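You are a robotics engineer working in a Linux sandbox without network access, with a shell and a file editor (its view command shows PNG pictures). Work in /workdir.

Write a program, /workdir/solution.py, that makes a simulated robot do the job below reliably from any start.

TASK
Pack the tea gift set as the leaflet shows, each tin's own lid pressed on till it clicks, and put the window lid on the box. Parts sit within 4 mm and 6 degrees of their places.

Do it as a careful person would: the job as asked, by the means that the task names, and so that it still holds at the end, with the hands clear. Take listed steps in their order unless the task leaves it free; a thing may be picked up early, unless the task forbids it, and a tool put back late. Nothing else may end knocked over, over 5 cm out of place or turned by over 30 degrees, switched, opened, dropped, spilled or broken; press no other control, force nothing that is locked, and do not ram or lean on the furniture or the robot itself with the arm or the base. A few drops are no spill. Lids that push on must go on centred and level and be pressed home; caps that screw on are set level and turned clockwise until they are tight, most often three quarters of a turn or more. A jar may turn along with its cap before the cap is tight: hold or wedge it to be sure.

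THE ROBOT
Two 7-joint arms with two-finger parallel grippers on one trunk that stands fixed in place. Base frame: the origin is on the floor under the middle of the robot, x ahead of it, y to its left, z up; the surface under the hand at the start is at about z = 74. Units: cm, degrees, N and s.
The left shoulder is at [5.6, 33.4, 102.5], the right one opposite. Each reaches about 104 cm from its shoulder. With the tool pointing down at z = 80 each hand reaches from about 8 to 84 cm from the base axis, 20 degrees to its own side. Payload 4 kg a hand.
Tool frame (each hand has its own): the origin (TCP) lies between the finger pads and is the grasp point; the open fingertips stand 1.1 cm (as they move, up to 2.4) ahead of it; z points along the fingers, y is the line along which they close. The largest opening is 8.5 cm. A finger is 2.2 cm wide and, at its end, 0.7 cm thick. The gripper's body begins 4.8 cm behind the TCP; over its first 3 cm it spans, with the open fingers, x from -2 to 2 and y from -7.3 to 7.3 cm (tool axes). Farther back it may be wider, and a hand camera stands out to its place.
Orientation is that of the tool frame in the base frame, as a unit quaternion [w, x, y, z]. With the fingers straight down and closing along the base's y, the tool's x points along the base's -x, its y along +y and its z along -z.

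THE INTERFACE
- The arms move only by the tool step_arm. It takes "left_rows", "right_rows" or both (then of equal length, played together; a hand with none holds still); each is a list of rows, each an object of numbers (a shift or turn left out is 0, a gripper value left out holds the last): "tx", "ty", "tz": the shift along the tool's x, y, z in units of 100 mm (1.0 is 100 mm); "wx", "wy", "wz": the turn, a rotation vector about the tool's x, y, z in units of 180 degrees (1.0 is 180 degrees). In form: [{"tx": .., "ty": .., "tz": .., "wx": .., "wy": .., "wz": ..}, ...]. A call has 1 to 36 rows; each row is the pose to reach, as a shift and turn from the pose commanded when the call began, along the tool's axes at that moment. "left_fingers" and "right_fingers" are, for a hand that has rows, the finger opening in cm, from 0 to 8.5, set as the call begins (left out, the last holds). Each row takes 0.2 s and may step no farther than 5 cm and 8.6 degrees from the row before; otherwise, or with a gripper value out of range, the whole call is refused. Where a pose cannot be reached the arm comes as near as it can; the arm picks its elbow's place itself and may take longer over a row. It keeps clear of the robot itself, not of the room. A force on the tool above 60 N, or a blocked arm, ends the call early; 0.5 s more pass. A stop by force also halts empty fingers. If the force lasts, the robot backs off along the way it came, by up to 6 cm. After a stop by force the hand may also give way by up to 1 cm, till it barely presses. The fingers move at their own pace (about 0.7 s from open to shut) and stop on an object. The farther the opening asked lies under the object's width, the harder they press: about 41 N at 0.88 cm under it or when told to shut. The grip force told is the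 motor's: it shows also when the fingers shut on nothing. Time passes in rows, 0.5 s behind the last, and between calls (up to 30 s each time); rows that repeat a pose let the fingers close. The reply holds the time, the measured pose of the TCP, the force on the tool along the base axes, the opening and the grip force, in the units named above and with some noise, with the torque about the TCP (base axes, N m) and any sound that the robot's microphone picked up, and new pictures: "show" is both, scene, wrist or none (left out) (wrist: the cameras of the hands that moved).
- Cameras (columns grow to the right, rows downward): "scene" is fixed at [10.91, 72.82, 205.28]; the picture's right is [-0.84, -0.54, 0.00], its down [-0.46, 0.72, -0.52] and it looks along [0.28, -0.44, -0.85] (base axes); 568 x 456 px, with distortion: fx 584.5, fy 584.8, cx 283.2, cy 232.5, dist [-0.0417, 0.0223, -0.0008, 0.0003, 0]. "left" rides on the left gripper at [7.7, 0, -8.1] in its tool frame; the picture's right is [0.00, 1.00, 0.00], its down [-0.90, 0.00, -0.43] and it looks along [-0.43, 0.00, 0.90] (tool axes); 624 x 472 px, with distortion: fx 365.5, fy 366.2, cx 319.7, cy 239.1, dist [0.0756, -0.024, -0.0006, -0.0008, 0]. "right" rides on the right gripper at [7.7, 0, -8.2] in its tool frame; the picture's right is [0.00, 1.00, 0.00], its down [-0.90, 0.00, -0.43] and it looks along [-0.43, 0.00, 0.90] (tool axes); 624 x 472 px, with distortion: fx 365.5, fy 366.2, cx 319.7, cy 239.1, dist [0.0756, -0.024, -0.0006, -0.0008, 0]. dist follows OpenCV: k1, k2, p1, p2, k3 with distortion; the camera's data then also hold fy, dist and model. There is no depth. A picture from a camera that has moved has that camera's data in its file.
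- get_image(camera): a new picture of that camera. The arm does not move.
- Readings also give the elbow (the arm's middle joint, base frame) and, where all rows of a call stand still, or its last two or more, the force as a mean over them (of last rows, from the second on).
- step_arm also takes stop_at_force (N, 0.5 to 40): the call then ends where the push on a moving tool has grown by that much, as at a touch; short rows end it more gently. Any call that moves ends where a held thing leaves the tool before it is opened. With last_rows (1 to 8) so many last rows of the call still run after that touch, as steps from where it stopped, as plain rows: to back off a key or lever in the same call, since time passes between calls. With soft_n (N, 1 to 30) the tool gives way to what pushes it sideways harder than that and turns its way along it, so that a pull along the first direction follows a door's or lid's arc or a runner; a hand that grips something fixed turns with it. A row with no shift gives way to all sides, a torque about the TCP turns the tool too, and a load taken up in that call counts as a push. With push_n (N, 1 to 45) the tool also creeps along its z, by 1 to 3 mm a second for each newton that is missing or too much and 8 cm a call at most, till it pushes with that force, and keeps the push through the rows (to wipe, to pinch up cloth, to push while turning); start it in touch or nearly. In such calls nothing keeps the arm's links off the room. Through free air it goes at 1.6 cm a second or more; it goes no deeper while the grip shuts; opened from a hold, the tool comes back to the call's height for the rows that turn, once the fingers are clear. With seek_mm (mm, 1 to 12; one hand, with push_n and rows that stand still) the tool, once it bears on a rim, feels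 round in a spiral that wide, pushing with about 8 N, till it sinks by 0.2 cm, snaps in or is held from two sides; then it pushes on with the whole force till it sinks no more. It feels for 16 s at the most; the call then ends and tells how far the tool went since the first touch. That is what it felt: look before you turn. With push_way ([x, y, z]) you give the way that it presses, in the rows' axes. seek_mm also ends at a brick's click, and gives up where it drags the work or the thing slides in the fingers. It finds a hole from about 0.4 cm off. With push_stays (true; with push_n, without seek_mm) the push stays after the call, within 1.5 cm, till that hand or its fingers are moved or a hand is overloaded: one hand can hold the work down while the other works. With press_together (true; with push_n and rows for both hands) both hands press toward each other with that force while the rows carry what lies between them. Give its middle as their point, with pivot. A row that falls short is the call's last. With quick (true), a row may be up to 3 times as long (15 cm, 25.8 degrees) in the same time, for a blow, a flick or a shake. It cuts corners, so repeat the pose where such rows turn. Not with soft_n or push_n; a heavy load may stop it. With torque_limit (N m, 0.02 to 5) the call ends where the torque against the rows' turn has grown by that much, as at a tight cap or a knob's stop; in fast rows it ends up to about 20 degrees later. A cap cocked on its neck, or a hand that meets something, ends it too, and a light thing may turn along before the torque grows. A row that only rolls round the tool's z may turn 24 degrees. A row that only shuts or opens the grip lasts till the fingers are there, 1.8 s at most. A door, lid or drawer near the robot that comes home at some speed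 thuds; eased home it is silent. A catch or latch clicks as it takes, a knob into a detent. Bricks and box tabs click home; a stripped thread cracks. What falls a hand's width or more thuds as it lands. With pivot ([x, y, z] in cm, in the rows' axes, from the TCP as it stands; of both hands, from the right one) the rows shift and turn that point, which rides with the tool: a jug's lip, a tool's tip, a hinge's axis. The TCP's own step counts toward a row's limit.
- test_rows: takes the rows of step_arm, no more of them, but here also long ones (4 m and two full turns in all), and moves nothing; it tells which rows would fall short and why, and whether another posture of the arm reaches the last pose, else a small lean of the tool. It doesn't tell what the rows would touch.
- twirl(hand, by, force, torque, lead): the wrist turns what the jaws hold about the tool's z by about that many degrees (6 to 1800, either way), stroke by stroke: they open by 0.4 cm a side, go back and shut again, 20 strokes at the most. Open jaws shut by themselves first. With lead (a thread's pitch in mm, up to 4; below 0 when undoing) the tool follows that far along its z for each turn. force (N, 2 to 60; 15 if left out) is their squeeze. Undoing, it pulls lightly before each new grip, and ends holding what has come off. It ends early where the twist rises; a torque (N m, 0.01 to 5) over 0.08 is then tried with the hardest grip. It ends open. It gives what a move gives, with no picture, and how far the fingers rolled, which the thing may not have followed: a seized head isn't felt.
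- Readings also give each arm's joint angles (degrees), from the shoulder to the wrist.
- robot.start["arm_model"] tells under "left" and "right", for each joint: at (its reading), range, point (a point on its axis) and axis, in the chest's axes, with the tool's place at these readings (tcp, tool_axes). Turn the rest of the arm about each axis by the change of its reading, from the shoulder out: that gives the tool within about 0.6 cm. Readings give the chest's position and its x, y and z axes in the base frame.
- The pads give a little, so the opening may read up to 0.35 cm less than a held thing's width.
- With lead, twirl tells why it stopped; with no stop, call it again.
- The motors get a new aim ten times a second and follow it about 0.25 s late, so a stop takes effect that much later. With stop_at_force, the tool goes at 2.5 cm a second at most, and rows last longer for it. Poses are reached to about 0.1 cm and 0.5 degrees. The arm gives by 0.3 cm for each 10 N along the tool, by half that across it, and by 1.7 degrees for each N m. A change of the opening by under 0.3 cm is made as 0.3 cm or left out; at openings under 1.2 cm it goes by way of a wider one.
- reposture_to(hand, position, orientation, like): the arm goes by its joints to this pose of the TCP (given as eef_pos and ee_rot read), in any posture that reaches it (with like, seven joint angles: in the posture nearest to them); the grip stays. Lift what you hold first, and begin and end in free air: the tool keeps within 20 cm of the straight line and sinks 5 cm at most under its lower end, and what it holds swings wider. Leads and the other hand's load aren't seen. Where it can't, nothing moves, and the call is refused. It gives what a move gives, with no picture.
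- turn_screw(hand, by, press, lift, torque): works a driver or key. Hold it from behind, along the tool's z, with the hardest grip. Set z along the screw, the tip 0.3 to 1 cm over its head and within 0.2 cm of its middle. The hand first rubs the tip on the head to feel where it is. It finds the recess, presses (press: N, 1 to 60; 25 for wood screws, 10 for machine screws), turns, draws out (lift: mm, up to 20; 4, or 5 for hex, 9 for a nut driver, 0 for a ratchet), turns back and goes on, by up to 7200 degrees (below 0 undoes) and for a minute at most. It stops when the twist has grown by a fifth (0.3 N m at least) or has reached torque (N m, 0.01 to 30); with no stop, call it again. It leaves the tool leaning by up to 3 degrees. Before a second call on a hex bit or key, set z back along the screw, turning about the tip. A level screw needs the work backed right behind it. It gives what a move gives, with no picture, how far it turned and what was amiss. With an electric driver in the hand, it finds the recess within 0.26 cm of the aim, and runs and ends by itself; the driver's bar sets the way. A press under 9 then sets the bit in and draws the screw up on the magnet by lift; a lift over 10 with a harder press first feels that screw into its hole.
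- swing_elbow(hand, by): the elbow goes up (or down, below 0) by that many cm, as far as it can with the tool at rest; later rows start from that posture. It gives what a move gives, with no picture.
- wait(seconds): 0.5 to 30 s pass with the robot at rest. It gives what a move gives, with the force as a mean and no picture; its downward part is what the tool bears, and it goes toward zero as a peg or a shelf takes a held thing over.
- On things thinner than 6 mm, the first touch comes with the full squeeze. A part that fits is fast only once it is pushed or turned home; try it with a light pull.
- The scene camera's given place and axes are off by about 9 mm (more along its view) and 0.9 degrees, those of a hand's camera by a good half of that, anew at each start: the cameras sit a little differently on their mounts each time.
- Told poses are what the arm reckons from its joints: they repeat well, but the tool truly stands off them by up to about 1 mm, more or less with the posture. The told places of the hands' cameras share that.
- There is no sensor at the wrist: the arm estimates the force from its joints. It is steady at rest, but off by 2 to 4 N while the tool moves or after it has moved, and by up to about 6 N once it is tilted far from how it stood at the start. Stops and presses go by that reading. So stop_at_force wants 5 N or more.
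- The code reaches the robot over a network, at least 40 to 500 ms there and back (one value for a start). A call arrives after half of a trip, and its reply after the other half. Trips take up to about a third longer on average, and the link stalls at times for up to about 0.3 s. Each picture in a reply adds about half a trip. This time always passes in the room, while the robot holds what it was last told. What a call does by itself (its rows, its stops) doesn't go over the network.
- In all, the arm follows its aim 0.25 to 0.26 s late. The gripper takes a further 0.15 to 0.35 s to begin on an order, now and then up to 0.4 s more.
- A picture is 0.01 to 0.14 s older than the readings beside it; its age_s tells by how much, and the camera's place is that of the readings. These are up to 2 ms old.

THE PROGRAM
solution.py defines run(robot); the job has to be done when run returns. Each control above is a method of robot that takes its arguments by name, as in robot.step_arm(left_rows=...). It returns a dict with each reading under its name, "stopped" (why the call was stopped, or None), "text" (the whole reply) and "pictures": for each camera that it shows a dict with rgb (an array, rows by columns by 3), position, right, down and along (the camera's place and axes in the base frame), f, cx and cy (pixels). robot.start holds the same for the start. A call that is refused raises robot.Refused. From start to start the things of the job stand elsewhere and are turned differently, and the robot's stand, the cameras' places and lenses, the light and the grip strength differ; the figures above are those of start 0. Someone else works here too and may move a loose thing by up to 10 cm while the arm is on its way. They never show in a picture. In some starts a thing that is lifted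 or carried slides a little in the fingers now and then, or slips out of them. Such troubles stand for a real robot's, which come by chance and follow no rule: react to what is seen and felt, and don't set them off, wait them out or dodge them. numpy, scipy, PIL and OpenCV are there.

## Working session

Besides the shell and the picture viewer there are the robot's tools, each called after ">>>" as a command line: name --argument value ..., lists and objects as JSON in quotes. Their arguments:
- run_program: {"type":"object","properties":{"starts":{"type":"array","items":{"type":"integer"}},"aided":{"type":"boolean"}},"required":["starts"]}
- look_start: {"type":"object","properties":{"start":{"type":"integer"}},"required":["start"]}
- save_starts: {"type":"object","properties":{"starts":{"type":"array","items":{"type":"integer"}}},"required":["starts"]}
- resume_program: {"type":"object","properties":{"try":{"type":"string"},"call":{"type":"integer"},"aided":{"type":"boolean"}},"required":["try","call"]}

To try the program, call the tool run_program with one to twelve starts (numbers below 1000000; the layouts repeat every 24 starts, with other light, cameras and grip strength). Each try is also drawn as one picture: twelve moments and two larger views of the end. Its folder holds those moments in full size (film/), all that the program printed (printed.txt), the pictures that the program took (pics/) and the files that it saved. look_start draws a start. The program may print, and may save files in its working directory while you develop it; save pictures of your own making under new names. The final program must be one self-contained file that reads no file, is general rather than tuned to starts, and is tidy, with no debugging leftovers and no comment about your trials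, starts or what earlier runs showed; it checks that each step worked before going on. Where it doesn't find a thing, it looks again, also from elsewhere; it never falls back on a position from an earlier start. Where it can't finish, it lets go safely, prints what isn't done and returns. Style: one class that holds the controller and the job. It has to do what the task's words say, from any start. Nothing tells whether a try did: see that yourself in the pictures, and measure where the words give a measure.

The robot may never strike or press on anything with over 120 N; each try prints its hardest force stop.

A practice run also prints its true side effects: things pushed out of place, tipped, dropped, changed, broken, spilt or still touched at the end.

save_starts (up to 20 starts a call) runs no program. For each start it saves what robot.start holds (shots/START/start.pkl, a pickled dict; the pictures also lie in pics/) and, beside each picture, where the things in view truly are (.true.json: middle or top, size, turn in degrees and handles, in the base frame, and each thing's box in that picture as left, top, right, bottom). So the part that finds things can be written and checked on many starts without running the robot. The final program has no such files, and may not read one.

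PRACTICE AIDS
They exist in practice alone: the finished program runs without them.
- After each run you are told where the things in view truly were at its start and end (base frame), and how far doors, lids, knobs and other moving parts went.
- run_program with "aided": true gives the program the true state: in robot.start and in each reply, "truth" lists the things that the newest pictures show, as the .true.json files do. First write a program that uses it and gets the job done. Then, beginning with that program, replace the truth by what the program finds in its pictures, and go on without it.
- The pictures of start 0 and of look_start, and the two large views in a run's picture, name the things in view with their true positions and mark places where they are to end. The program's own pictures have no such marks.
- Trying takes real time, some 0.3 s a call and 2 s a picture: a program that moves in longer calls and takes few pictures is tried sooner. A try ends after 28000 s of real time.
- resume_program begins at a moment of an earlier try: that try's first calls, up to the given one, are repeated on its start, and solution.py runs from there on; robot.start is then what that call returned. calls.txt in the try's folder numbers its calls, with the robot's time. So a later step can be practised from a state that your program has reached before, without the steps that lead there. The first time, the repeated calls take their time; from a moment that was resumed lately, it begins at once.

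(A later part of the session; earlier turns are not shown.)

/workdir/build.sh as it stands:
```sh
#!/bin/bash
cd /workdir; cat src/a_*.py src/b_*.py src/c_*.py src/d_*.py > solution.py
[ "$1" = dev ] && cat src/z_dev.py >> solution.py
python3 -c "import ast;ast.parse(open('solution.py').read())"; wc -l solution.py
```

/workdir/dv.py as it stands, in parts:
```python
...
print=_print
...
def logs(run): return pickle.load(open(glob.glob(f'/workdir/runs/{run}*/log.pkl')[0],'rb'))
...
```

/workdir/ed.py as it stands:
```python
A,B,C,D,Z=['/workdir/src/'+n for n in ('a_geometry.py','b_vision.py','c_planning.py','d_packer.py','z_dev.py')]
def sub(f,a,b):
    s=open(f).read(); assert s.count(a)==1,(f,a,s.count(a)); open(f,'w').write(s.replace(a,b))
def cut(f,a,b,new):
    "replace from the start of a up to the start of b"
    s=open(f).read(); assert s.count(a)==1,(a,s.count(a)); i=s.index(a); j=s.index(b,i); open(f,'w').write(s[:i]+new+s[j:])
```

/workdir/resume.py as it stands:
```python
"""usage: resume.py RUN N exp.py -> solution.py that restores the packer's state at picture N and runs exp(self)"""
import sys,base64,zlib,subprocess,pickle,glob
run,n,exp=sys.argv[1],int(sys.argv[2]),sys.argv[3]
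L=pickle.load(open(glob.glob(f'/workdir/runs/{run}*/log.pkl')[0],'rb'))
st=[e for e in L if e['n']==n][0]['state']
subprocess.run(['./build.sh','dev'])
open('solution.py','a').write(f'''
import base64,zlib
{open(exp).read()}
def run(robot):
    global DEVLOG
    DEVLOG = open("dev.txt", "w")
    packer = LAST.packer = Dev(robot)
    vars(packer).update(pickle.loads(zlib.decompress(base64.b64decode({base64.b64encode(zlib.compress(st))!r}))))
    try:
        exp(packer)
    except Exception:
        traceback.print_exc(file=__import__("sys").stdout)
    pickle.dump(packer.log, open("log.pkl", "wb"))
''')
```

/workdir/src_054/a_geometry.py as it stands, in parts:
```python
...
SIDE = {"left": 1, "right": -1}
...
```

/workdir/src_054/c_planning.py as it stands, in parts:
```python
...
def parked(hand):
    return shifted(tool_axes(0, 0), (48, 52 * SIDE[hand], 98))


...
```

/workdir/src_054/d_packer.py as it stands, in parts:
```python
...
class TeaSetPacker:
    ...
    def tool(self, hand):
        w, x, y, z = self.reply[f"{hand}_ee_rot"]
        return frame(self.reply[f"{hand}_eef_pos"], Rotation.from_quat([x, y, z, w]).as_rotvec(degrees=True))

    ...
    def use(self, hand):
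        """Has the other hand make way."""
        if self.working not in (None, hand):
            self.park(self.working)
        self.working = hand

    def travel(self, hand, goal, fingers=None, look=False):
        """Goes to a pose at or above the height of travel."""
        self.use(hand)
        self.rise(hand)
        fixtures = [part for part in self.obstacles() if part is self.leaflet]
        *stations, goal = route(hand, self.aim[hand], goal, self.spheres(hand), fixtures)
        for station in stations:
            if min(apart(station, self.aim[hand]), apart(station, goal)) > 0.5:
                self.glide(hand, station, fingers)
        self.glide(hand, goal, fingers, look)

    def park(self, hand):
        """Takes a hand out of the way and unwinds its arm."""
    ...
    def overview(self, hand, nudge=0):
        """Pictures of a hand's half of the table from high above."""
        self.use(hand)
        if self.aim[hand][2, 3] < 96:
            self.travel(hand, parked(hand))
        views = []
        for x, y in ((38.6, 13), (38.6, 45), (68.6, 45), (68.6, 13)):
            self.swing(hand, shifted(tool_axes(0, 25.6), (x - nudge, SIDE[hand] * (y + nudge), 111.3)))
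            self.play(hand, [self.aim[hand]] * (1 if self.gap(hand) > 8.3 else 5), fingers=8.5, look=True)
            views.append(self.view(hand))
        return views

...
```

>>> run_program --starts '[170,171,172,173,174,175]' --aided true

```text
start 170: the program ran to its end; ended at 391 s after 112 calls; force stops 0; side effects: none; picture: runs/055_start170/film.png
truly, at the start (base frame, cm): tea set box middle [50.8, 3.2, 76.0], turned 101.0 degrees; foam insert middle [59.4, 45.0, 75.2], turned 11.0 degrees; jasmine tea tin middle [76.0, -29.4, 76.6], turned 148.0 degrees; oolong tea tin middle [71.7, 27.5, 76.6], turned 170.0 degrees; rose tea tin middle [55.7, -31.5, 76.6], turned 69.0 degrees; smoked tea tin middle [43.0, 23.7, 76.6], turned 97.0 degrees; tasting cup middle [54.2, 22.9, 75.9], turned 91.0 degrees; tasting cup middle [67.8, -30.5, 75.9], turned -27.0 degrees; tasting cup middle [69.3, -7.5, 75.9], turned 136.0 degrees; bamboo scoop middle [42.4, -30.2, 74.9], turned 113.0 degrees; window lid middle [55.5, -49.9, 77.2], turned 160.0 degrees; jasmine tin lid middle [70.4, 2.7, 74.6], turned -104.0 degrees; oolong tin lid middle [70.9, -18.9, 74.6], turned -132.0 degrees; rose tin lid middle [65.4, 12.5, 74.6], turned 96.0 degrees; smoked tin lid middle [88.9, -25.9, 74.6], turned 103.0 degrees; leaflet middle [87.6, 0.8, 87.3], turned -91.0 degrees
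truly, at the end (base frame, cm): tea set box middle [50.8, 3.2, 76.0], turned 102.0 degrees; foam insert middle [50.8, 3.2, 75.6], turned -78.0 degrees; jasmine tea tin middle [42.1, -17.8, 76.6], turned 116.0 degrees; oolong tea tin middle [71.7, 27.5, 76.6], turned 170.0 degrees; rose tea tin middle [55.7, -31.5, 76.6], turned 69.0 degrees; smoked tea tin middle [43.0, 23.7, 76.6], turned 97.0 degrees; tasting cup middle [54.2, 22.9, 75.9], turned 91.0 degrees; tasting cup middle [67.8, -30.5, 75.9], turned -27.0 degrees; tasting cup middle [72.7, -6.8, 76.0], turned 105.0 degrees; bamboo scoop middle [42.4, -30.2, 74.9], turned 113.0 degrees; window lid middle [55.5, -49.9, 77.2], turned 160.0 degrees; jasmine tin lid middle [70.4, 2.7, 74.6], turned -104.0 degrees; oolong tin lid middle [70.9, -18.9, 74.6], turned -132.0 degrees; rose tin lid middle [65.4, 12.5, 74.6], turned 96.0 degrees; smoked tin lid middle [88.9, -25.9, 74.6], turned 103.0 degrees
foam insert: the fingers met something
jasmine tin: it was let go
jasmine tin: the right hand didn't get where it was sent
jasmine tin: the right hand didn't get where it was sent
jasmine tin: the right hand didn't get where it was sent
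jasmine tin: the right hand didn't get where it was sent
jasmine tin: the right hand didn't get where it was sent
jasmine tin: the right hand didn't get where it was sent
jasmine tin: the right hand didn't get where it was sent
Stopped: the jasmine tin couldn't be packed
Not packed: jasmine tin, oolong tin, rose tin, smoked tin, jasmine lid, oolong lid, rose lid, smoked lid, cup 1, cup 2, cup 3, scoop, window lid

start 171: the program ran to its end; ended at 1116 s after 374 calls; force stops 0; side effects: none; picture: runs/055_start171/film.png
truly, at the start (base frame, cm): tea set box middle [39.7, -2.5, 76.0], turned 10.0 degrees; foam insert middle [59.8, 43.2, 75.2], turned 20.0 degrees; jasmine tea tin middle [68.0, -17.6, 76.6], turned -123.0 degrees; oolong tea tin middle [64.6, 23.4, 76.6], turned 94.0 degrees; rose tea tin middle [82.3, -30.7, 76.6], turned 166.0 degrees; smoked tea tin middle [66.4, 9.3, 76.6], turned -120.0 degrees; tasting cup middle [36.3, 12.5, 75.9], turned 175.0 degrees; tasting cup middle [72.0, -29.9, 75.9], turned 84.0 degrees; tasting cup middle [46.8, 26.9, 75.9], turned -132.0 degrees; bamboo scoop middle [63.3, -4.0, 74.9], turned -98.0 degrees; window lid middle [65.1, -48.9, 77.2], turned 12.0 degrees; jasmine tin lid middle [82.7, 25.2, 74.6], turned -86.0 degrees; oolong tin lid middle [53.8, -17.2, 74.6], turned 81.0 degrees; rose tin lid middle [54.4, 16.4, 74.6], turned 180.0 degrees; smoked tin lid middle [55.8, -24.5, 74.6], turned -10.0 degrees; leaflet middle [86.5, -2.7, 87.3], turned -94.0 degrees
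truly, at the end (base frame, cm): tea set box middle [39.7, -2.4, 76.0], turned 11.0 degrees; foam insert middle [39.7, -2.5, 75.6], turned -169.0 degrees; jasmine tea tin middle [50.1, -3.8, 77.0], turned -100.0 degrees; oolong tea tin middle [43.6, -5.0, 77.0], turned 82.0 degrees; rose tea tin middle [37.1, -6.3, 77.0], turned 93.0 degrees; smoked tea tin middle [30.6, -7.5, 77.0], turned -85.0 degrees; tasting cup middle [37.9, 0.6, 76.3], turned -167.0 degrees; tasting cup middle [49.2, 2.8, 76.3], turned 122.0 degrees; tasting cup middle [43.6, 1.7, 76.3], turned -144.0 degrees; bamboo scoop middle [30.3, -1.0, 76.9], turned -169.0 degrees; window lid middle [39.7, -2.5, 79.6], turned 11.0 degrees; jasmine tin lid middle [50.1, -3.8, 79.3], turned -116.0 degrees; oolong tin lid middle [43.6, -5.0, 79.3], turned 98.0 degrees; rose tin lid middle [37.1, -6.3, 79.3], turned -170.0 degrees; smoked tin lid middle [30.6, -7.5, 79.3], turned 33.0 degrees
foam insert: it was let go
smoked tin: it was let go
smoked tin: no hand reaches it
rose lid: it was let go
smoked lid: it was let go
The set is packed and closed.

start 172: the program ran to its end; ended at 1293 s after 382 calls; force stops 0; side effects: none; picture: runs/055_start172/film.png
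truly, at the start (base frame, cm): tea set box middle [58.5, 1.6, 76.0], turned -89.0 degrees; foam insert middle [54.0, 47.6, 75.2], turned -163.0 degrees; jasmine tea tin middle [62.7, -25.9, 76.6], turned 149.0 degrees; oolong tea tin middle [72.5, 11.0, 76.6], turned 99.0 degrees; rose tea tin middle [71.4, -11.7, 76.6], turned 34.0 degrees; smoked tea tin middle [75.6, 32.4, 76.6], turned 170.0 degrees; tasting cup middle [72.2, 19.9, 75.9], turned -149.0 degrees; tasting cup middle [49.4, -28.7, 75.9], turned 123.0 degrees; tasting cup middle [40.6, 10.0, 75.9], turned -138.0 degrees; bamboo scoop middle [46.2, -12.4, 74.9], turned -67.0 degrees; window lid middle [58.0, -45.8, 77.2], turned 173.0 degrees; jasmine tin lid middle [37.0, 29.5, 74.6], turned -92.0 degrees; oolong tin lid middle [56.5, -18.0, 74.6], turned 4.0 degrees; rose tin lid middle [53.7, 23.2, 74.6], turned -116.0 degrees; smoked tin lid middle [71.3, -27.0, 74.6], turned 139.0 degrees
truly, at the end (base frame, cm): tea set box middle [58.7, 1.5, 76.0], turned -88.0 degrees; foam insert middle [58.7, 1.4, 75.6], turned -88.0 degrees; jasmine tea tin middle [61.7, 11.4, 77.0], turned 152.0 degrees; oolong tea tin middle [61.8, 4.8, 77.0], turned 156.0 degrees; rose tea tin middle [62.1, -1.9, 77.0], turned 35.0 degrees; tasting cup middle [55.1, 6.0, 76.3], turned -147.0 degrees; tasting cup middle [55.0, 11.8, 76.3], turned -130.0 degrees; bamboo scoop middle [55.6, -7.5, 76.9], turned -88.0 degrees; window lid middle [58.7, 1.5, 79.6], turned -88.0 degrees; jasmine tin lid middle [61.7, 11.4, 79.3], turned -71.0 degrees; oolong tin lid middle [61.8, 4.8, 79.3], turned 23.0 degrees; rose tin lid middle [62.1, -1.9, 79.3], turned -132.0 degrees; smoked tin lid middle [62.2, -8.3, 79.3],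 turned 159.0 degrees
jasmine tin: it was let go
oolong tin: it was let go
smoked tin: it was let go
jasmine lid: it was let go
The set is packed and closed.

start 173: the program ran to its end; ended at 1208 s after 386 calls; force stops 0; side effects: none; picture: runs/055_start173/film.png
truly, at the start (base frame, cm): tea set box middle [46.4, 11.8, 76.0], turned 179.0 degrees; foam insert middle [69.0, 48.0, 75.2], turned 148.0 degrees; jasmine tea tin middle [39.0, -9.2, 76.6], turned 98.0 degrees; oolong tea tin middle [67.4, 26.7, 76.6], turned 105.0 degrees; rose tea tin middle [68.7, -26.3, 76.6], turned -92.0 degrees; smoked tea tin middle [72.7, 16.8, 76.6], turned -91.0 degrees; tasting cup middle [60.2, -2.8, 75.9], turned -139.0 degrees; tasting cup middle [70.8, -10.6, 75.9], turned -117.0 degrees; tasting cup middle [42.1, 33.0, 75.9], turned 91.0 degrees; bamboo scoop middle [51.6, -11.7, 74.9], turned 94.0 degrees; window lid middle [46.7, -44.5, 77.2], turned 0.0 degrees; jasmine tin lid middle [57.9, 27.9, 74.6], turned 115.0 degrees; oolong tin lid middle [71.6, 2.7, 74.6], turned -151.0 degrees; rose tin lid middle [74.7, 28.3, 74.6], turned 175.0 degrees; smoked tin lid middle [43.0, -24.7, 74.6], turned 3.0 degrees
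truly, at the end (base frame, cm): tea set box middle [46.5, 11.8, 76.0], turned 179.0 degrees; foam insert middle [46.6, 11.8, 75.6], turned -1.0 degrees; jasmine tea tin middle [36.7, 15.1, 77.0], turned 43.0 degrees; oolong tea tin middle [43.2, 14.9, 77.0], turned 7.0 degrees; rose tea tin middle [49.8, 14.9, 77.0], turned 2.0 degrees; smoked tea tin middle [56.5, 14.7, 77.0], turned -105.0 degrees; tasting cup middle [47.6, 8.3, 76.3], turned -140.0 degrees; tasting cup middle [36.0, 8.6, 76.3], turned 158.0 degrees; tasting cup middle [41.8, 8.4, 76.3], turned 60.0 degrees; bamboo scoop middle [55.4, 8.2, 76.9], turned -1.0 degrees; window lid middle [46.5, 11.8, 79.6], turned -1.0 degrees; jasmine tin lid middle [36.7, 15.1, 79.3], turned 90.0 degrees; oolong tin lid middle [43.2, 14.9, 79.3], turned -161.0 degrees; rose tin lid middle [49.8, 14.9, 79.3], turned 156.0 degrees; smoked tin lid middle [56.5, 14.7, 79.3], turned 37.0 degrees
foam insert: it was let go
oolong lid: it was let go
rose lid: it was let go
smoked lid: it was let go
window lid: it was let go
window lid: it slipped out of the fingers
The set is packed and closed.

start 174: the program ran to its end; ended at 967 s after 325 calls; force stops 0; side effects: none; picture: runs/055_start174/film.png
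truly, at the start (base frame, cm): tea set box middle [59.4, -3.2, 76.0], turned -90.0 degrees; foam insert middle [69.4, 41.4, 75.2], turned 26.0 degrees; jasmine tea tin middle [74.6, -11.7, 76.6], turned -148.0 degrees; oolong tea tin middle [42.8, 28.8, 76.6], turned 121.0 degrees; rose tea tin middle [43.0, -32.0, 76.6], turned 12.0 degrees; smoked tea tin middle [70.0, 18.8, 76.6], turned 71.0 degrees; tasting cup middle [37.9, 12.3, 75.9], turned 124.0 degrees; tasting cup middle [63.0, -23.2, 75.9], turned 42.0 degrees; tasting cup middle [73.7, 1.8, 75.9], turned -115.0 degrees; bamboo scoop middle [42.8, -11.9, 74.9], turned -157.0 degrees; window lid middle [62.6, -50.6, 77.2], turned 2.0 degrees; jasmine tin lid middle [61.5, 19.3, 74.6], turned -118.0 degrees; oolong tin lid middle [53.9, -24.6, 74.6], turned 99.0 degrees; rose tin lid middle [74.2, 10.8, 74.6], turned -168.0 degrees; smoked tin lid middle [66.8, -33.7, 74.6], turned 51.0 degrees
truly, at the end (base frame, cm): tea set box middle [59.5, -3.3, 76.0], turned -89.0 degrees; foam insert middle [59.6, -3.4, 75.6], turned -89.0 degrees; jasmine tea tin middle [62.6, 6.6, 77.0], turned -141.0 degrees; oolong tea tin middle [62.8, 0.0, 77.0], turned -173.0 degrees; rose tea tin middle [62.8, -6.7, 77.0], turned 20.0 degrees; smoked tea tin middle [63.0, -13.2, 77.0], turned 121.0 degrees; tasting cup middle [56.1, 1.2, 76.3], turned 138.0 degrees; tasting cup middle [56.0, 7.0, 76.3], turned -42.0 degrees; tasting cup middle [56.2, -4.6, 76.3], turned -122.0 degrees; bamboo scoop middle [56.4, -12.3, 76.9], turned -89.0 degrees; window lid middle [59.5, -3.4, 79.6], turned 91.0 degrees; oolong tin lid middle [62.8, 0.0, 79.3], turned 124.0 degrees; rose tin lid middle [62.8, -6.7, 79.3], turned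 -170.0 degrees; smoked tin lid middle [63.0, -13.2, 79.3], turned 66.0 degrees
rose tin: it was let go
smoked tin: it was let go
jasmine lid: it was let go
The set is packed and closed.

start 175: the program ran to its end; ended at 1307 s after 412 calls; force stops 0; side effects: none; picture: runs/055_start175/film.png
truly, at the start (base frame, cm): tea set box middle [61.1, -0.6, 76.0], turned -89.0 degrees; foam insert middle [53.7, 42.0, 75.2], turned -5.0 degrees; jasmine tea tin middle [73.3, -20.7, 76.6], turned 29.0 degrees; oolong tea tin middle [73.8, 14.8, 76.6], turned -160.0 degrees; rose tea tin middle [74.5, 1.4, 76.6], turned -134.0 degrees; smoked tea tin middle [37.5, 24.0, 76.6], turned -90.0 degrees; tasting cup middle [52.1, 19.7, 75.9], turned -145.0 degrees; tasting cup middle [46.5, -1.5, 75.9], turned -10.0 degrees; tasting cup middle [60.9, 19.1, 75.9], turned -79.0 degrees; bamboo scoop middle [55.1, -23.3, 74.9], turned 86.0 degrees; window lid middle [63.3, -50.1, 77.2], turned -167.0 degrees; jasmine tin lid middle [64.1, 27.2, 74.6], turned -85.0 degrees; oolong tin lid middle [44.2, -18.1, 74.6], turned -146.0 degrees; rose tin lid middle [75.8, 27.2, 74.6], turned 111.0 degrees; smoked tin lid middle [81.0, -32.8, 74.6], turned 120.0 degrees
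truly, at the end (base frame, cm): tea set box middle [61.4, -0.6, 76.0], turned -88.0 degrees; foam insert middle [61.5, -0.7, 75.6], turned -88.0 degrees; jasmine tea tin middle [64.5, 9.3, 77.0], turned 69.0 degrees; oolong tea tin middle [64.6, 2.7, 77.0], turned -106.0 degrees; smoked tea tin middle [65.0, -10.4, 77.0], turned -122.0 degrees; tasting cup middle [58.0, 3.9, 76.3], turned -143.0 degrees; tasting cup middle [57.9, 9.5, 76.3], turned -74.0 degrees; tasting cup middle [58.2, -1.8, 76.3], turned -77.0 degrees; bamboo scoop middle [58.3, -9.7, 76.9], turned 92.0 degrees; window lid middle [61.4, -0.6, 79.6], turned -88.0 degrees; jasmine tin lid middle [64.5, 9.3, 79.3], turned -44.0 degrees; oolong tin lid middle [64.6, 2.7, 79.3], turned -109.0 degrees; rose tin lid middle [64.8, -3.8, 79.3], turned 73.0 degrees; smoked tin lid middle [65.0, -10.4, 79.3], turned 145.0 degrees
jasmine tin: it was let go
smoked tin: it was let go
jasmine lid: it was let go
oolong lid: it was let go
rose lid: it was let go
The set is packed and closed.
```

```bash
cd /workdir; for d in runs/055_*; do echo $d; grep "SAB\|HAND OVER\|END" $d/dev.txt | cut -c1-170; done
```

```text
runs/055_start170
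[72 254] SAB jasmine tin share 0.56 [61.58 -8.46 81.55] -> [([65.4, -7.0, 76.5], 90)] in box frame [13.62  8.32]
[110 391] END ['jasmine tin', 'oolong tin', 'rose tin', 'smoked tin', 'jasmine lid', 'oolong lid', 'rose lid', 'smoked lid', 'cup 1', 'cup 2', 'cup 3', 'scoop', 'window l
runs/055_start171
[35 132] SAB foam insert share 0.38 [47.8  21.16 81.41] -> [([47.7, 21.5, 78.6], 5)] in box frame [-12.24 -21.89]
[133 418] SAB smoked tin share 0.54 [45.16  1.66 81.37] -> [([45.3, 1.5, 79.4], 0)] in box frame [-6.24 -3.1 ]
[228 712] SAB rose lid share 0.31 [48.42 10.51 81.4 ] -> [([48.5, 10.6, 74.6], 0)] in box frame [-11.1  -11.16]
[271 843] SAB smoked lid share 0.61 [ 39.45 -16.98  81.38] -> [([39.3, -16.9, 74.6], 0)] in box frame [ 2.89 14.16]
[365 1116] END [] cpu 241
runs/055_start172
[49 175] SAB jasmine tin share 0.15 [ 61.7  -20.44  81.44] -> [([61.6, -20.4, 76.6], 0)] in box frame [22.09  2.5 ]
[86 311] SAB oolong tin share 0.23 [69.07 10.22 81.44] -> [([69.0, 10.3, 76.6], 0)] in box frame [-8.45 10.58]
[134 483] SAB smoked tin share 0.47 [66.44 13.87 81.42] -> [([74.7, 14.1, 76.6], 180)] in box frame [-12.25   8.11]
[228 880] SAB jasmine lid share 0.43 [45.63 22.93 81.39] -> [([45.8, 23.1, 74.6], 0)] in box frame [-21.94 -12.36]
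[373 1293] END [] cpu 253
runs/055_start173
[33 134] SAB foam insert share 0.62 [49.52 30.46 81.48] -> [([49.9, 29.7, 78.3], 12)] in box frame [ 2.73 18.85]
[139 445] SAB oolong lid share 0.51 [54.79 10.46 81.36] -> [([54.6, 9.8, 77.4], 0)] in box frame [ 8.52 -1.09]
[189 606] SAB rose lid share 0.18 [69.2  26.31 81.41] -> [([69.2, 26.4, 74.6], 0)] in box frame [22.68 14.93]
[230 741] SAB smoked lid share 0.48 [47.12 -4.24 81.38] -> [([47.1, -4.3, 74.6], 0)] in box frame [  1.07 -15.91]
[319 1007] SAB window lid share 0.25 [ 47.68 -30.85  81.42] -> [([47.8, -30.7, 77.2], 0)] in box frame [  1.96 -42.41]
[375 1208] END [] cpu 285
runs/055_start174
[70 223] SAB rose tin share 0.41 [ 49.24 -22.36  81.41] -> [([49.1, -22.3, 76.6], 0)] in box frame [ 18.77 -10.33]
[107 347] SAB smoked tin share 0.41 [65.12  7.24 81.43] -> [([70.8, 5.0, 76.5], 90)] in box frame [-10.42   5.75]
[171 582] SAB jasmine lid share 0.38 [60.12 14.95 81.4 ] -> [([60.2, 15.0, 74.6], 0)] in box frame [-18.21   0.83]
[318 967] END [] cpu 188
runs/055_start175
[54 184] SAB jasmine tin share 0.49 [65.92 -7.64 81.41] -> [([65.7, -6.8, 79.4], 0)] in box frame [7.   4.69]
[121 401] SAB smoked tin share 0.20 [42.65 16.38 81.41] -> [([42.5, 16.5, 76.6], 0)] in box frame [-17.53 -18.39]
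[158 541] SAB jasmine lid share 0.37 [62.46 21.56 81.44] -> [([65.1, 26.1, 74.6], 180)] in box frame [-22.25   1.55]
[181 639] HAND OVER
[226 773] SAB oolong lid share 0.74 [55.87 -4.94 81.36] -> [([55.9, -4.8, 78.2], 20)] in box frame [ 4.08 -5.51]
[278 943] SAB rose lid share 0.70 [64.9   7.34 81.45] -> [([65.0, 7.1, 80.6], 0)] in box frame [-8.    3.56]
[401 1306] END [] cpu 257
```

```bash
cd /workdir && sed -n '/SAB/,$p' runs/055_start170/dev.txt | cut -c1-330; grep -n "met something" -B4 runs/055_start170/dev.txt | cut -c1-250
```

```text
[72 254] SAB jasmine tin share 0.56 [61.58 -8.46 81.55] -> [([65.4, -7.0, 76.5], 90)] in box frame [13.62  8.32]
!! jasmine tin: it was let go
[90 304] STOCK box [-0.17  0.07  0.  ] dyaw -0.1 tilt 0.0/0 missing ['smoked lid', 'cup 3'] lost ('jasmine tin', array([62.76, -7.53, 76.44]), np.float64(90.9))
[90 304] TAKE jasmine tin right tilt -1 lean [ 0. 20.  0.] from [62.76 -7.53 76.44] cost 3.8
[92 343]   note jasmine tin q 0.93 [-0.09 -0.12 -0.12] tilt 90.5 take 
[95 350]   load q 0.86 moved [-0.08 -0.01 -0.04] [-0. -0. -0.] | fit [-0.24 -0.01 -0.12] tilt 90.5/90 | before [-0.21  0.   -0.2 ] tilt 90.5/90 gap 4.97
[99 370]   SET DOWN jasmine tin [ 42.05 -18.07  77.31] heading 150 [91.4, 72.0, 27.1, 127.1, -102.2, -40.7, -10.1]
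[101 373]     right at [ 43.06 -23.5   85.64] e [ -4.94  28.5  -12.36] F [0.3, 0.2, 0.6]  {'right hand out of reach, approached as far as the arm can': 'row 6 (row 6: joint 4 at its end (1 is at the shoulder); short by 2.1 cm and 4.0 degrees)'}
!! jasmine tin: the right hand didn't get where it was sent
[102 374]     right at [ 43.18 -23.96  85.89] e [ -4.82  28.04 -12.11] F [1.6, 1.0, -0.1]  {'right hand out of reach, approached as far as the arm can': 'row 2 (row 2: joint 4 at its end (1 is at the shoulder); short by 0.7 cm and 1.0 degrees)'}
!! jasmine tin: the right hand didn't get where it was sent
[103 376]     right at [ 43.19 -24.32  86.03] e [ -4.81  27.68 -11.97] F [1.8, 0.2, 1.0]  {'right hand out of reach, approached as far as the arm can': 'row 2 (row 2: joint 4 at its end (1 is at the shoulder); short by 0.8 cm and 2.0 degrees)'}
!! jasmine tin: the right hand didn't get where it was sent
[104 377]     right at [ 43.35 -24.61  86.29] e [ -4.65  27.39 -11.71] F [2.3, -0.8, 0.2]  {'right hand out of reach, approached as far as the arm can': 'row 2 (row 2: joint 4, 6 at its end (1 is at the shoulder); short by 0.7 cm and 1.0 degrees)'}
!! jasmine tin: the right hand didn't get where it was sent
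[105 378]     right at [ 43.5  -24.82  86.39] e [ -4.5   27.18 -11.61] F [1.4, 1.1, 0.2]  {'right hand out of reach, approached as far as the arm can': 'row 2 (row 2: joint 4, 6 at its end (1 is at the shoulder); short by 0.9 cm and 2.0 degrees)'}
!! jasmine tin: the right hand didn't get where it was sent
[106 379]     right at [ 43.64 -25.    86.53] e [ -4.36  27.   -11.47] F [1.4, 0.5, 0.4]  {'right hand out of reach, approached as far as the arm can': 'row 2 (row 2: joint 4, 6 at its end (1 is at the shoulder); short by 1.0 cm and 2.0 degrees)'}
!! jasmine tin: the right hand didn't get where it was sent
[107 380]     right at [ 43.77 -25.34  86.7 ] e [ -4.23  26.66 -11.3 ] F [0.7, -0.4, 0.5]  {'right hand out of reach, approached as far as the arm can': 'row 2 (row 2: joint 4, 6 at its end (1 is at the shoulder); short by 0.9 cm and 2.0 degrees)'}
!! jasmine tin: the right hand didn't get where it was sent
!! Stopped: the jasmine tin couldn't be packed
[108 381]     right at [ 43.99 -25.65  86.87] e [ -4.01  26.35 -11.13] F [1.0, 0.9, 1.4]  {'right hand out of reach, approached as far as the arm can': 'row 2 (row 2: joint 4, 6 at its end (1 is at the shoulder); short by 0.9 cm and 2.0 degrees)'}
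!! Not packed: jasmine tin, oolong tin, rose tin, smoked tin, jasmine lid, oolong lid, rose lid, smoked lid, cup 1, cup 2, cup 3, scoop, window lid
[110 391] END ['jasmine tin', 'oolong tin', 'rose tin', 'smoked tin', 'jasmine lid', 'oolong lid', 'rose lid', 'smoked lid', 'cup 1', 'cup 2', 'cup 3', 'scoop', 'window lid'] cpu 89
3-[25 87] STOCK box [-0.11  0.01  0.  ] dyaw 0.4 tilt 0.0/0 missing [] lost None
4-[25 87] TAKE foam insert left tilt 21 lean [0. 0. 0.] from [59.24 45.06 74.  ] cost 5.0
5-[27 114]   note foam insert q 1.00 [0.02 0.02 0.  ] tilt 0.0 take 
6-[29 120]     left at [58.25 45.07 77.79] e [0.07 0.   1.04] F [-1.5, 2.6, 4.2] ): touch 
7:!! foam insert: the fingers met something
```

View /workdir/runs/055_start170/film.png

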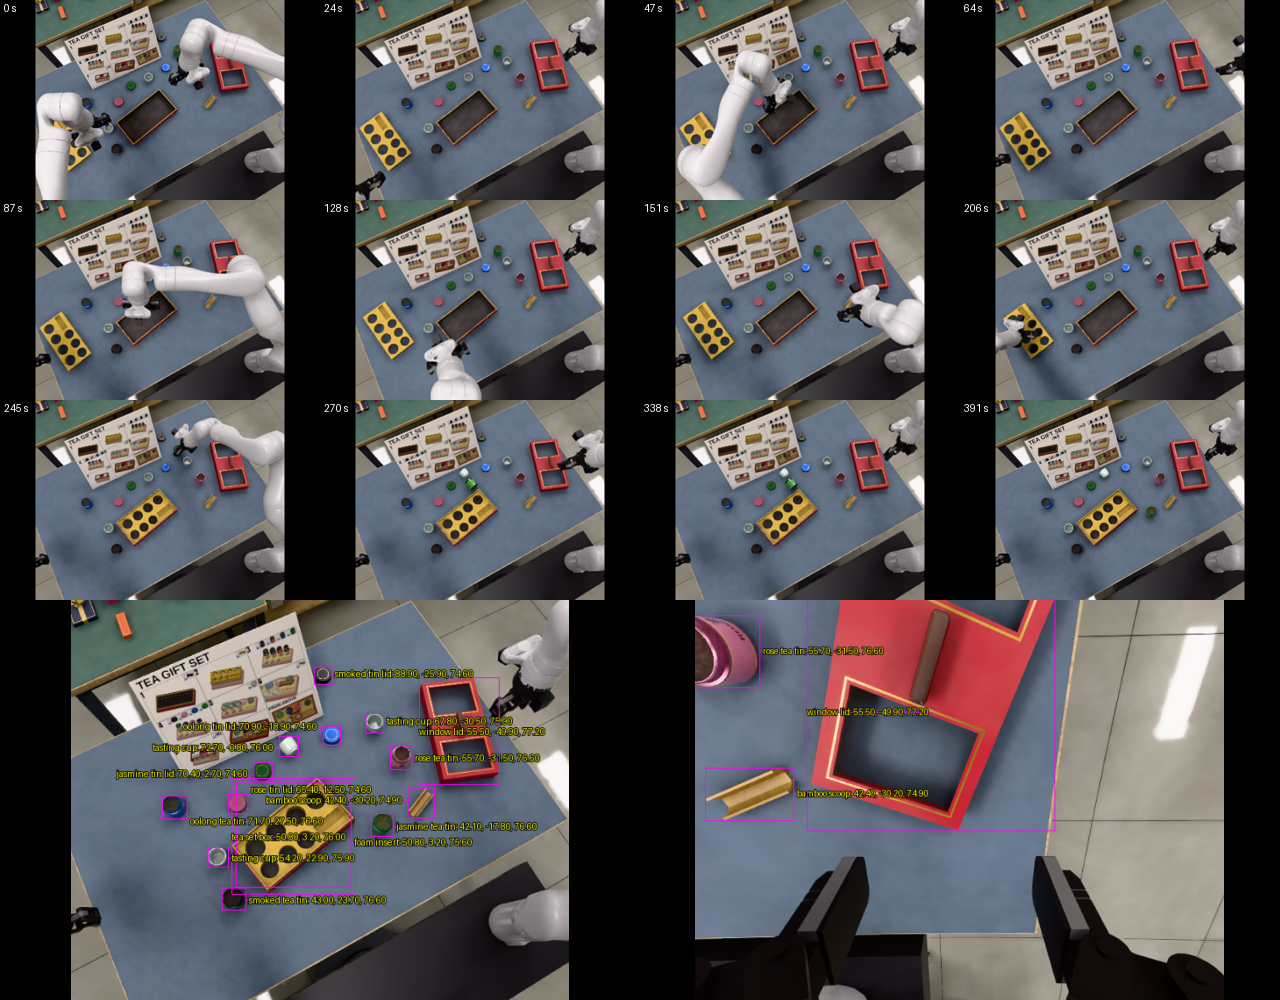

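```bash
cd /workdir && python3 - <<'EOF'
from ed import *
sub(D,'''        self.use(hand)
        if self.aim[hand][2, 3] < 96:
            self.travel(hand, parked(hand))
        views = []
''','''        if self.aim[hand][2, 3] < 96:
            self.park(hand)
        self.use(hand)
        views = []
''')
EOF
python3 - <<'EOF'
import os; os.chdir('/workdir')
from dv import *
L=logs('055_start170'); print([e['n'] for e in L][-6:])
EOF
tail -16 runs/055_start170/calls.txt | head -8
cat > e11.py <<'EOF'
def exp(self):
    for h in SIDE: self.aim[h] = self.tool(h)
    self.load.part.pose = None; self.load = None
    self.survey = lambda: None
    self.run()
EOF
python3 t15.py 1,1,1 130 && python3 resume.py 055_start170 95 e11.py
```

```text
[84, 86, 88, 90, 92, 95]
97 350.2 s step_arm
98 356.4 s step_arm
99 363.4 s step_arm
100 367.8 s step_arm
101 369.8 s step_arm
102 371.4 s step_arm
103 373.4 s step_arm
104 374.5 s step_arm
1,1,1 good 1
1578 solution.py
```

>>> resume_program --try "055_start170" --call 101 --aided true

```text
start 170: the program ran to its end; ended at 1189 s after 266 calls; force stops 0; side effects: none; picture: runs/056_start170/film.png
truly, at the start (base frame, cm): tea set box middle [50.8, 3.2, 76.0], turned 101.0 degrees; foam insert middle [59.4, 45.0, 75.2], turned 11.0 degrees; jasmine tea tin middle [76.0, -29.4, 76.6], turned 148.0 degrees; oolong tea tin middle [71.7, 27.5, 76.6], turned 170.0 degrees; rose tea tin middle [55.7, -31.5, 76.6], turned 69.0 degrees; smoked tea tin middle [43.0, 23.7, 76.6], turned 97.0 degrees; tasting cup middle [54.2, 22.9, 75.9], turned 91.0 degrees; tasting cup middle [67.8, -30.5, 75.9], turned -27.0 degrees; tasting cup middle [69.3, -7.5, 75.9], turned 136.0 degrees; bamboo scoop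 middle [42.4, -30.2, 74.9], turned 113.0 degrees; window lid middle [55.5, -49.9, 77.2], turned 160.0 degrees; jasmine tin lid middle [70.4, 2.7, 74.6], turned -104.0 degrees; oolong tin lid middle [70.9, -18.9, 74.6], turned -132.0 degrees; rose tin lid middle [65.4, 12.5, 74.6], turned 96.0 degrees; smoked tin lid middle [88.9, -25.9, 74.6], turned 103.0 degrees; leaflet middle [87.6, 0.8, 87.3], turned -91.0 degrees
truly, at the end (base frame, cm): tea set box middle [50.9, 3.2, 76.0], turned 102.0 degrees; foam insert middle [50.9, 3.1, 75.6], turned -78.0 degrees; jasmine tea tin middle [52.0, 13.4, 77.0], turned 38.0 degrees; oolong tea tin middle [53.4, 7.0, 77.0], turned 176.0 degrees; rose tea tin middle [54.7, 0.6, 77.0], turned 93.0 degrees; smoked tea tin middle [56.0, -5.9, 77.0], turned -1.0 degrees; tasting cup middle [46.6, 7.1, 76.3], turned 103.0 degrees; tasting cup middle [45.5, 12.7, 76.3], turned 92.0 degrees; tasting cup middle [47.8, 1.2, 76.3], turned 95.0 degrees; bamboo scoop middle [49.3, -6.3, 76.9], turned 101.0 degrees; window lid middle [50.9, 3.2, 79.6], turned -78.0 degrees; jasmine tin lid middle [52.0, 13.4, 79.3], turned -98.0 degrees; oolong tin lid middle [53.4, 7.0, 79.3], turned -103.0 degrees; rose tin lid middle [54.7, 0.6, 79.3], turned 84.0 degrees; smoked tin lid middle [56.0, -5.9, 79.3], turned 115.0 degrees
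smoked tin: it slipped out of the fingers
The set is packed and closed.
```

```bash
cd /workdir && grep "STOCK\|!!\|SET DOWN\|out of reach\|lean \[ *0. *[1-9-]" runs/056_start170/dev.txt | cut -c1-200 | head -30
```

```text
[97 373]     right at [ 43.03 -23.48  85.58] e [ -4.97  28.52 -12.42] F [2.0, -0.1, 0.3]  {'right hand out of reach, approached as far as the arm can': 'row 6 (row 6: joint 4 at its end (1 is at the s
[116 424] STOCK box [-0.17  0.06  0.  ] dyaw -0.1 tilt 0.0/0 missing [] lost ('jasmine tin', array([ 41.88, -17.78,  74.  ]), np.float64(0.0))
!! smoked tin: it slipped out of the fingers
[173 609] STOCK box [-0.17  0.07  0.  ] dyaw -0.1 tilt 0.0/0 missing ['cup 3'] lost ('smoked tin', array([42.93, 23.85, 74.  ]), np.float64(0.0))
[291 926] STOCK box [-0.17  0.03  0.  ] dyaw -0.1 tilt 0.0/0 missing [] lost ('cup 3', array([70.54, -7.14, 76.06]), np.float64(91.0))
[291 926] TAKE cup 3 right tilt 9 lean [ 0. 30.  0.] from [70.54 -7.14 76.06] cost 5.3
[299 988]   SET DOWN cup 3 [ 42.04 -18.    76.86] heading 150 [95.6, 74.8, 32.2, 126.7, -105.7, -34.9, -7.8]
[301 992]     right at [ 43.01 -23.46  85.65] e [ -4.99  28.54 -12.35] F [0.6, -1.2, 0.7]  {'right hand out of reach, approached as far as the arm can': 'row 6 (row 6: joint 4 at its end (1 is at the 
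[320 1042] STOCK box [-0.19  0.07  0.  ] dyaw -0.1 tilt 0.0/0 missing [] lost ('cup 3', array([ 41.84, -18.01,  74.  ]), np.float64(0.0))
[357 1170]     right at [42.41  1.39 92.77] e [5.19 1.1  2.27] F [1.1, -1.0, 1.1]  {'right hand out of reach, approached as far as the arm can': "row 7 (row 7: the arm would meet the robot's body; sho
!! The set is packed and closed.
```

```bash
cd /workdir && ./build.sh && awk 'length>120{print FILENAME": "FNR": "length}' solution.py; diff good_046.py solution.py; python3 -m pyflakes solution.py 2>&1 | head -5
```

```text
1467 solution.py
solution.py: 642: 121
25a26
> MEETING_PLACE = (54, 0, 98)
50a52,53
> # The angles from upright at which round parts may come to rest after a fall.
> FALLS = {"tin": (90, 180), "cup": (90, 180), "lid": (30, 60, 90, 120, 150, 180)}
205a209,224
> def upturned(kind, pose):
>     return kind == "lid" and pose[2, 2] < -0.5
> 
> 
> def flipped(kind, pose):
>     return pose @ frame((0, 0, height(kind)), (0, 180, 0))
> 
> 
> def flat_on_table(kind, pose):
>     return on_table(flipped(kind, pose) if upturned(kind, pose) else pose)
> 
> 
> def lowest_of(kind, pose):
>     return apply(pose, BODY[kind])[:, 2].min()
> 
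> 
208c227
<     return raised(pose, level - apply(pose, BODY[kind])[:, 2].min())
---
>     return raised(pose, level - lowest_of(kind, pose))
400a420,423
> def lid_ring():
>     return strip((1.63,), 0.15, 1.3, GOLD, count=22)
> 
> 
429,430c452,457
<     if kind == "lid":
<         edges.append(strip((1.63,), 0.15, 1.3, GOLD, count=22))
---
>     if kind == "lid" and eye[2] > 0.4 * norm(eye):
>         edges.append(lid_ring())
>     elif kind == "lid" and eye[2] < 0:
>         floor = edge(*ring((2.35,), 1.2, count=24))
>         through_mouth = floor[:, :2] + (eye[:2] - floor[:, :2]) * 1.2 / (1.2 - eye[2])
>         edges += [edge(*ring((2.43,), 0, count=24)), floor[norm(through_mouth, axis=1) < 2.1]]
614a642,643
>     if upturned(part.kind, pose) and fit(views, lid_ring(), flipped("lid", pose), (0.1, 0.1, 0, 0, 0, 0)).quality > 0.25:
>         return False
616c645
<     face = apply(pose, np.vstack([ring((r,), top)[0] for r in (0.5, 0.9, 1.2)]))
---
>     face = apply(pose, np.vstack([ring((r,), top / 2 if toppled(pose) else top)[0] for r in (0.5, 0.9, 1.2)]))
645,646c674,677
<     fits = [fitter(views, kind, guess, (1, 1, 0, 0, 0, yaw))
<             for guess in candidates(views, kind, colours, TABLE_Z, count)]
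---
>     guesses = candidates(views, kind, colours, TABLE_Z, count)
>     if fallen and kind == "lid":
>         guesses += [flipped(kind, guess) for guess in guesses]
>     fits = [fitter(views, kind, guess, (1, 1, 0, 0, 0, yaw)) for guess in guesses]
650,651c681,682
<             if kind in ("tin", "cup") and looks_like(part, views, tipped(kind, guess, 0, 90)):
<                 lying = [tipped(kind, guess, heading, 90) for heading in range(0, 360, 30)]
---
>             for angle in FALLS[kind] if kind in FALLS and looks_like(part, views, tipped(kind, guess, 0, 90)) else ():
>                 lying = [tipped(kind, guess, heading, angle) for heading in range(0, 360, 30 if angle < 180 else 360)]
655,659c686,689
<                 fits.append(fit_freely(views, kind, tipped(kind, guess, 0, 180), 0))
<     fits.sort(key=lambda found: -found.quality - 0.12 * on_table(found.pose) - 0.04 * found.pose[2, 2])
<     return [found.pose for found in fits if looks_like(part, views, found.pose)
<             and found.quality > (0.42 if kind in ROUND and on_table(found.pose) else 0.5)
<             and (on_table(found.pose) or apply(found.pose, BODY[kind])[:, 2].min() > TABLE_Z - 0.4)]
---
>     fits.sort(key=lambda found: -found.quality - 0.12 * flat_on_table(kind, found.pose) - 0.04 * found.pose[2, 2])
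>     return [found.pose for found in fits if found.quality > (0.42 if kind in ROUND and on_table(found.pose) else 0.5)
>             and (on_table(found.pose) or len(found.matches) > 1 and lowest_of(kind, found.pose) > TABLE_Z - 0.4)
>             and looks_like(part, views, found.pose)]
770a801,808
> def holds_for(part):
>     """The ways to hold a part as it lies."""
>     if upturned(part.kind, part.pose):
>         over = flipped("lid", np.eye(4))
>         return [Record(tool=over @ hold.tool, width=hold.width, lean=over, cost=hold.cost) for hold in holds("lid")]
>     return (righting_holds if toppled(part.pose) else holds)(part.kind)
> 
> 
921c959
<             lowest = apply(pose @ inv(self.load.hold.tool), BODY[held.kind])[:, 2].min()
---
>             lowest = lowest_of(held.kind, pose @ inv(self.load.hold.tool))
994d1031
<         self.use(hand)
996c1033,1034
<             self.travel(hand, parked(hand))
---
>             self.park(hand)
>         self.use(hand)
1032c1070,1072
<             if not any(covers(other, pose) for other in self.obstacles(but=part) if other.kind in taken):
---
>             others = self.obstacles(but=part)
>             sunk = toppled(pose) and clearance(pose[None], np.array([(0, 0, height(part.kind) / 2, 0)]), others) < 0
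>             if not sunk and not any(covers(other, pose) for other in others if other.kind in taken):
1115c1155
<         for hand, hold in itertools.product(SIDE, (righting_holds if toppled(part.pose) else holds)(part.kind)):
---
>         for hand, hold in itertools.product(SIDE, holds_for(part)):
1127c1167
<         span = (0, 0, 0, 0 if part.kind in ROUND else 3) if on_table(plan.pose) else (0.3, 2, 2, 3)
---
>         span = (0, 0, 0, 0 if part.kind in ROUND else 3) if flat_on_table(part.kind, plan.pose) else (0.3, 2, 2, 3)
1287a1328,1346
>     def hand_over(self):
>         """Passes an upturned lid to the other hand, which takes it from its top; the hands face each other."""
>         lid, giver, given = self.load.part, self.load.hand, self.load.hold
>         taker, taken = next(hand for hand in SIDE if hand != giver), next(holds("lid"))
>         meeting = frame(MEETING_PLACE) @ tool_axes(90 * SIDE[giver], 90)
>         self.travel(giver, parked(giver))
>         self.glide(giver, meeting @ inv(taken.tool) @ upright(0, 0, 0, 105 * SIDE[giver]) @ given.tool)
>         self.working = taker
>         self.glide(taker, meeting @ frame((0, 0, -6)), fingers=7)
>         self.glide(taker, meeting)
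>         self.play(taker, [self.aim[taker]] * 4, fingers=taken.width - 0.95)
>         self.release(2)
>         self.glide(giver, self.aim[giver] @ frame((0, 0, -6)))
>         self.park(giver)
>         self.working = taker
>         if abs(self.gap(taker) - taken.width) > 0.4:
>             raise RuntimeError("the other hand didn't get it")
>         self.load, lid.pose = Record(part=lid, hand=taker, hold=taken), self.tool(taker) @ inv(taken.tool)
> 
1351a1411,1412
>             if upturned(part.kind, plan.pose):
>                 self.hand_over()
python3.13: No module named pyflakes
```

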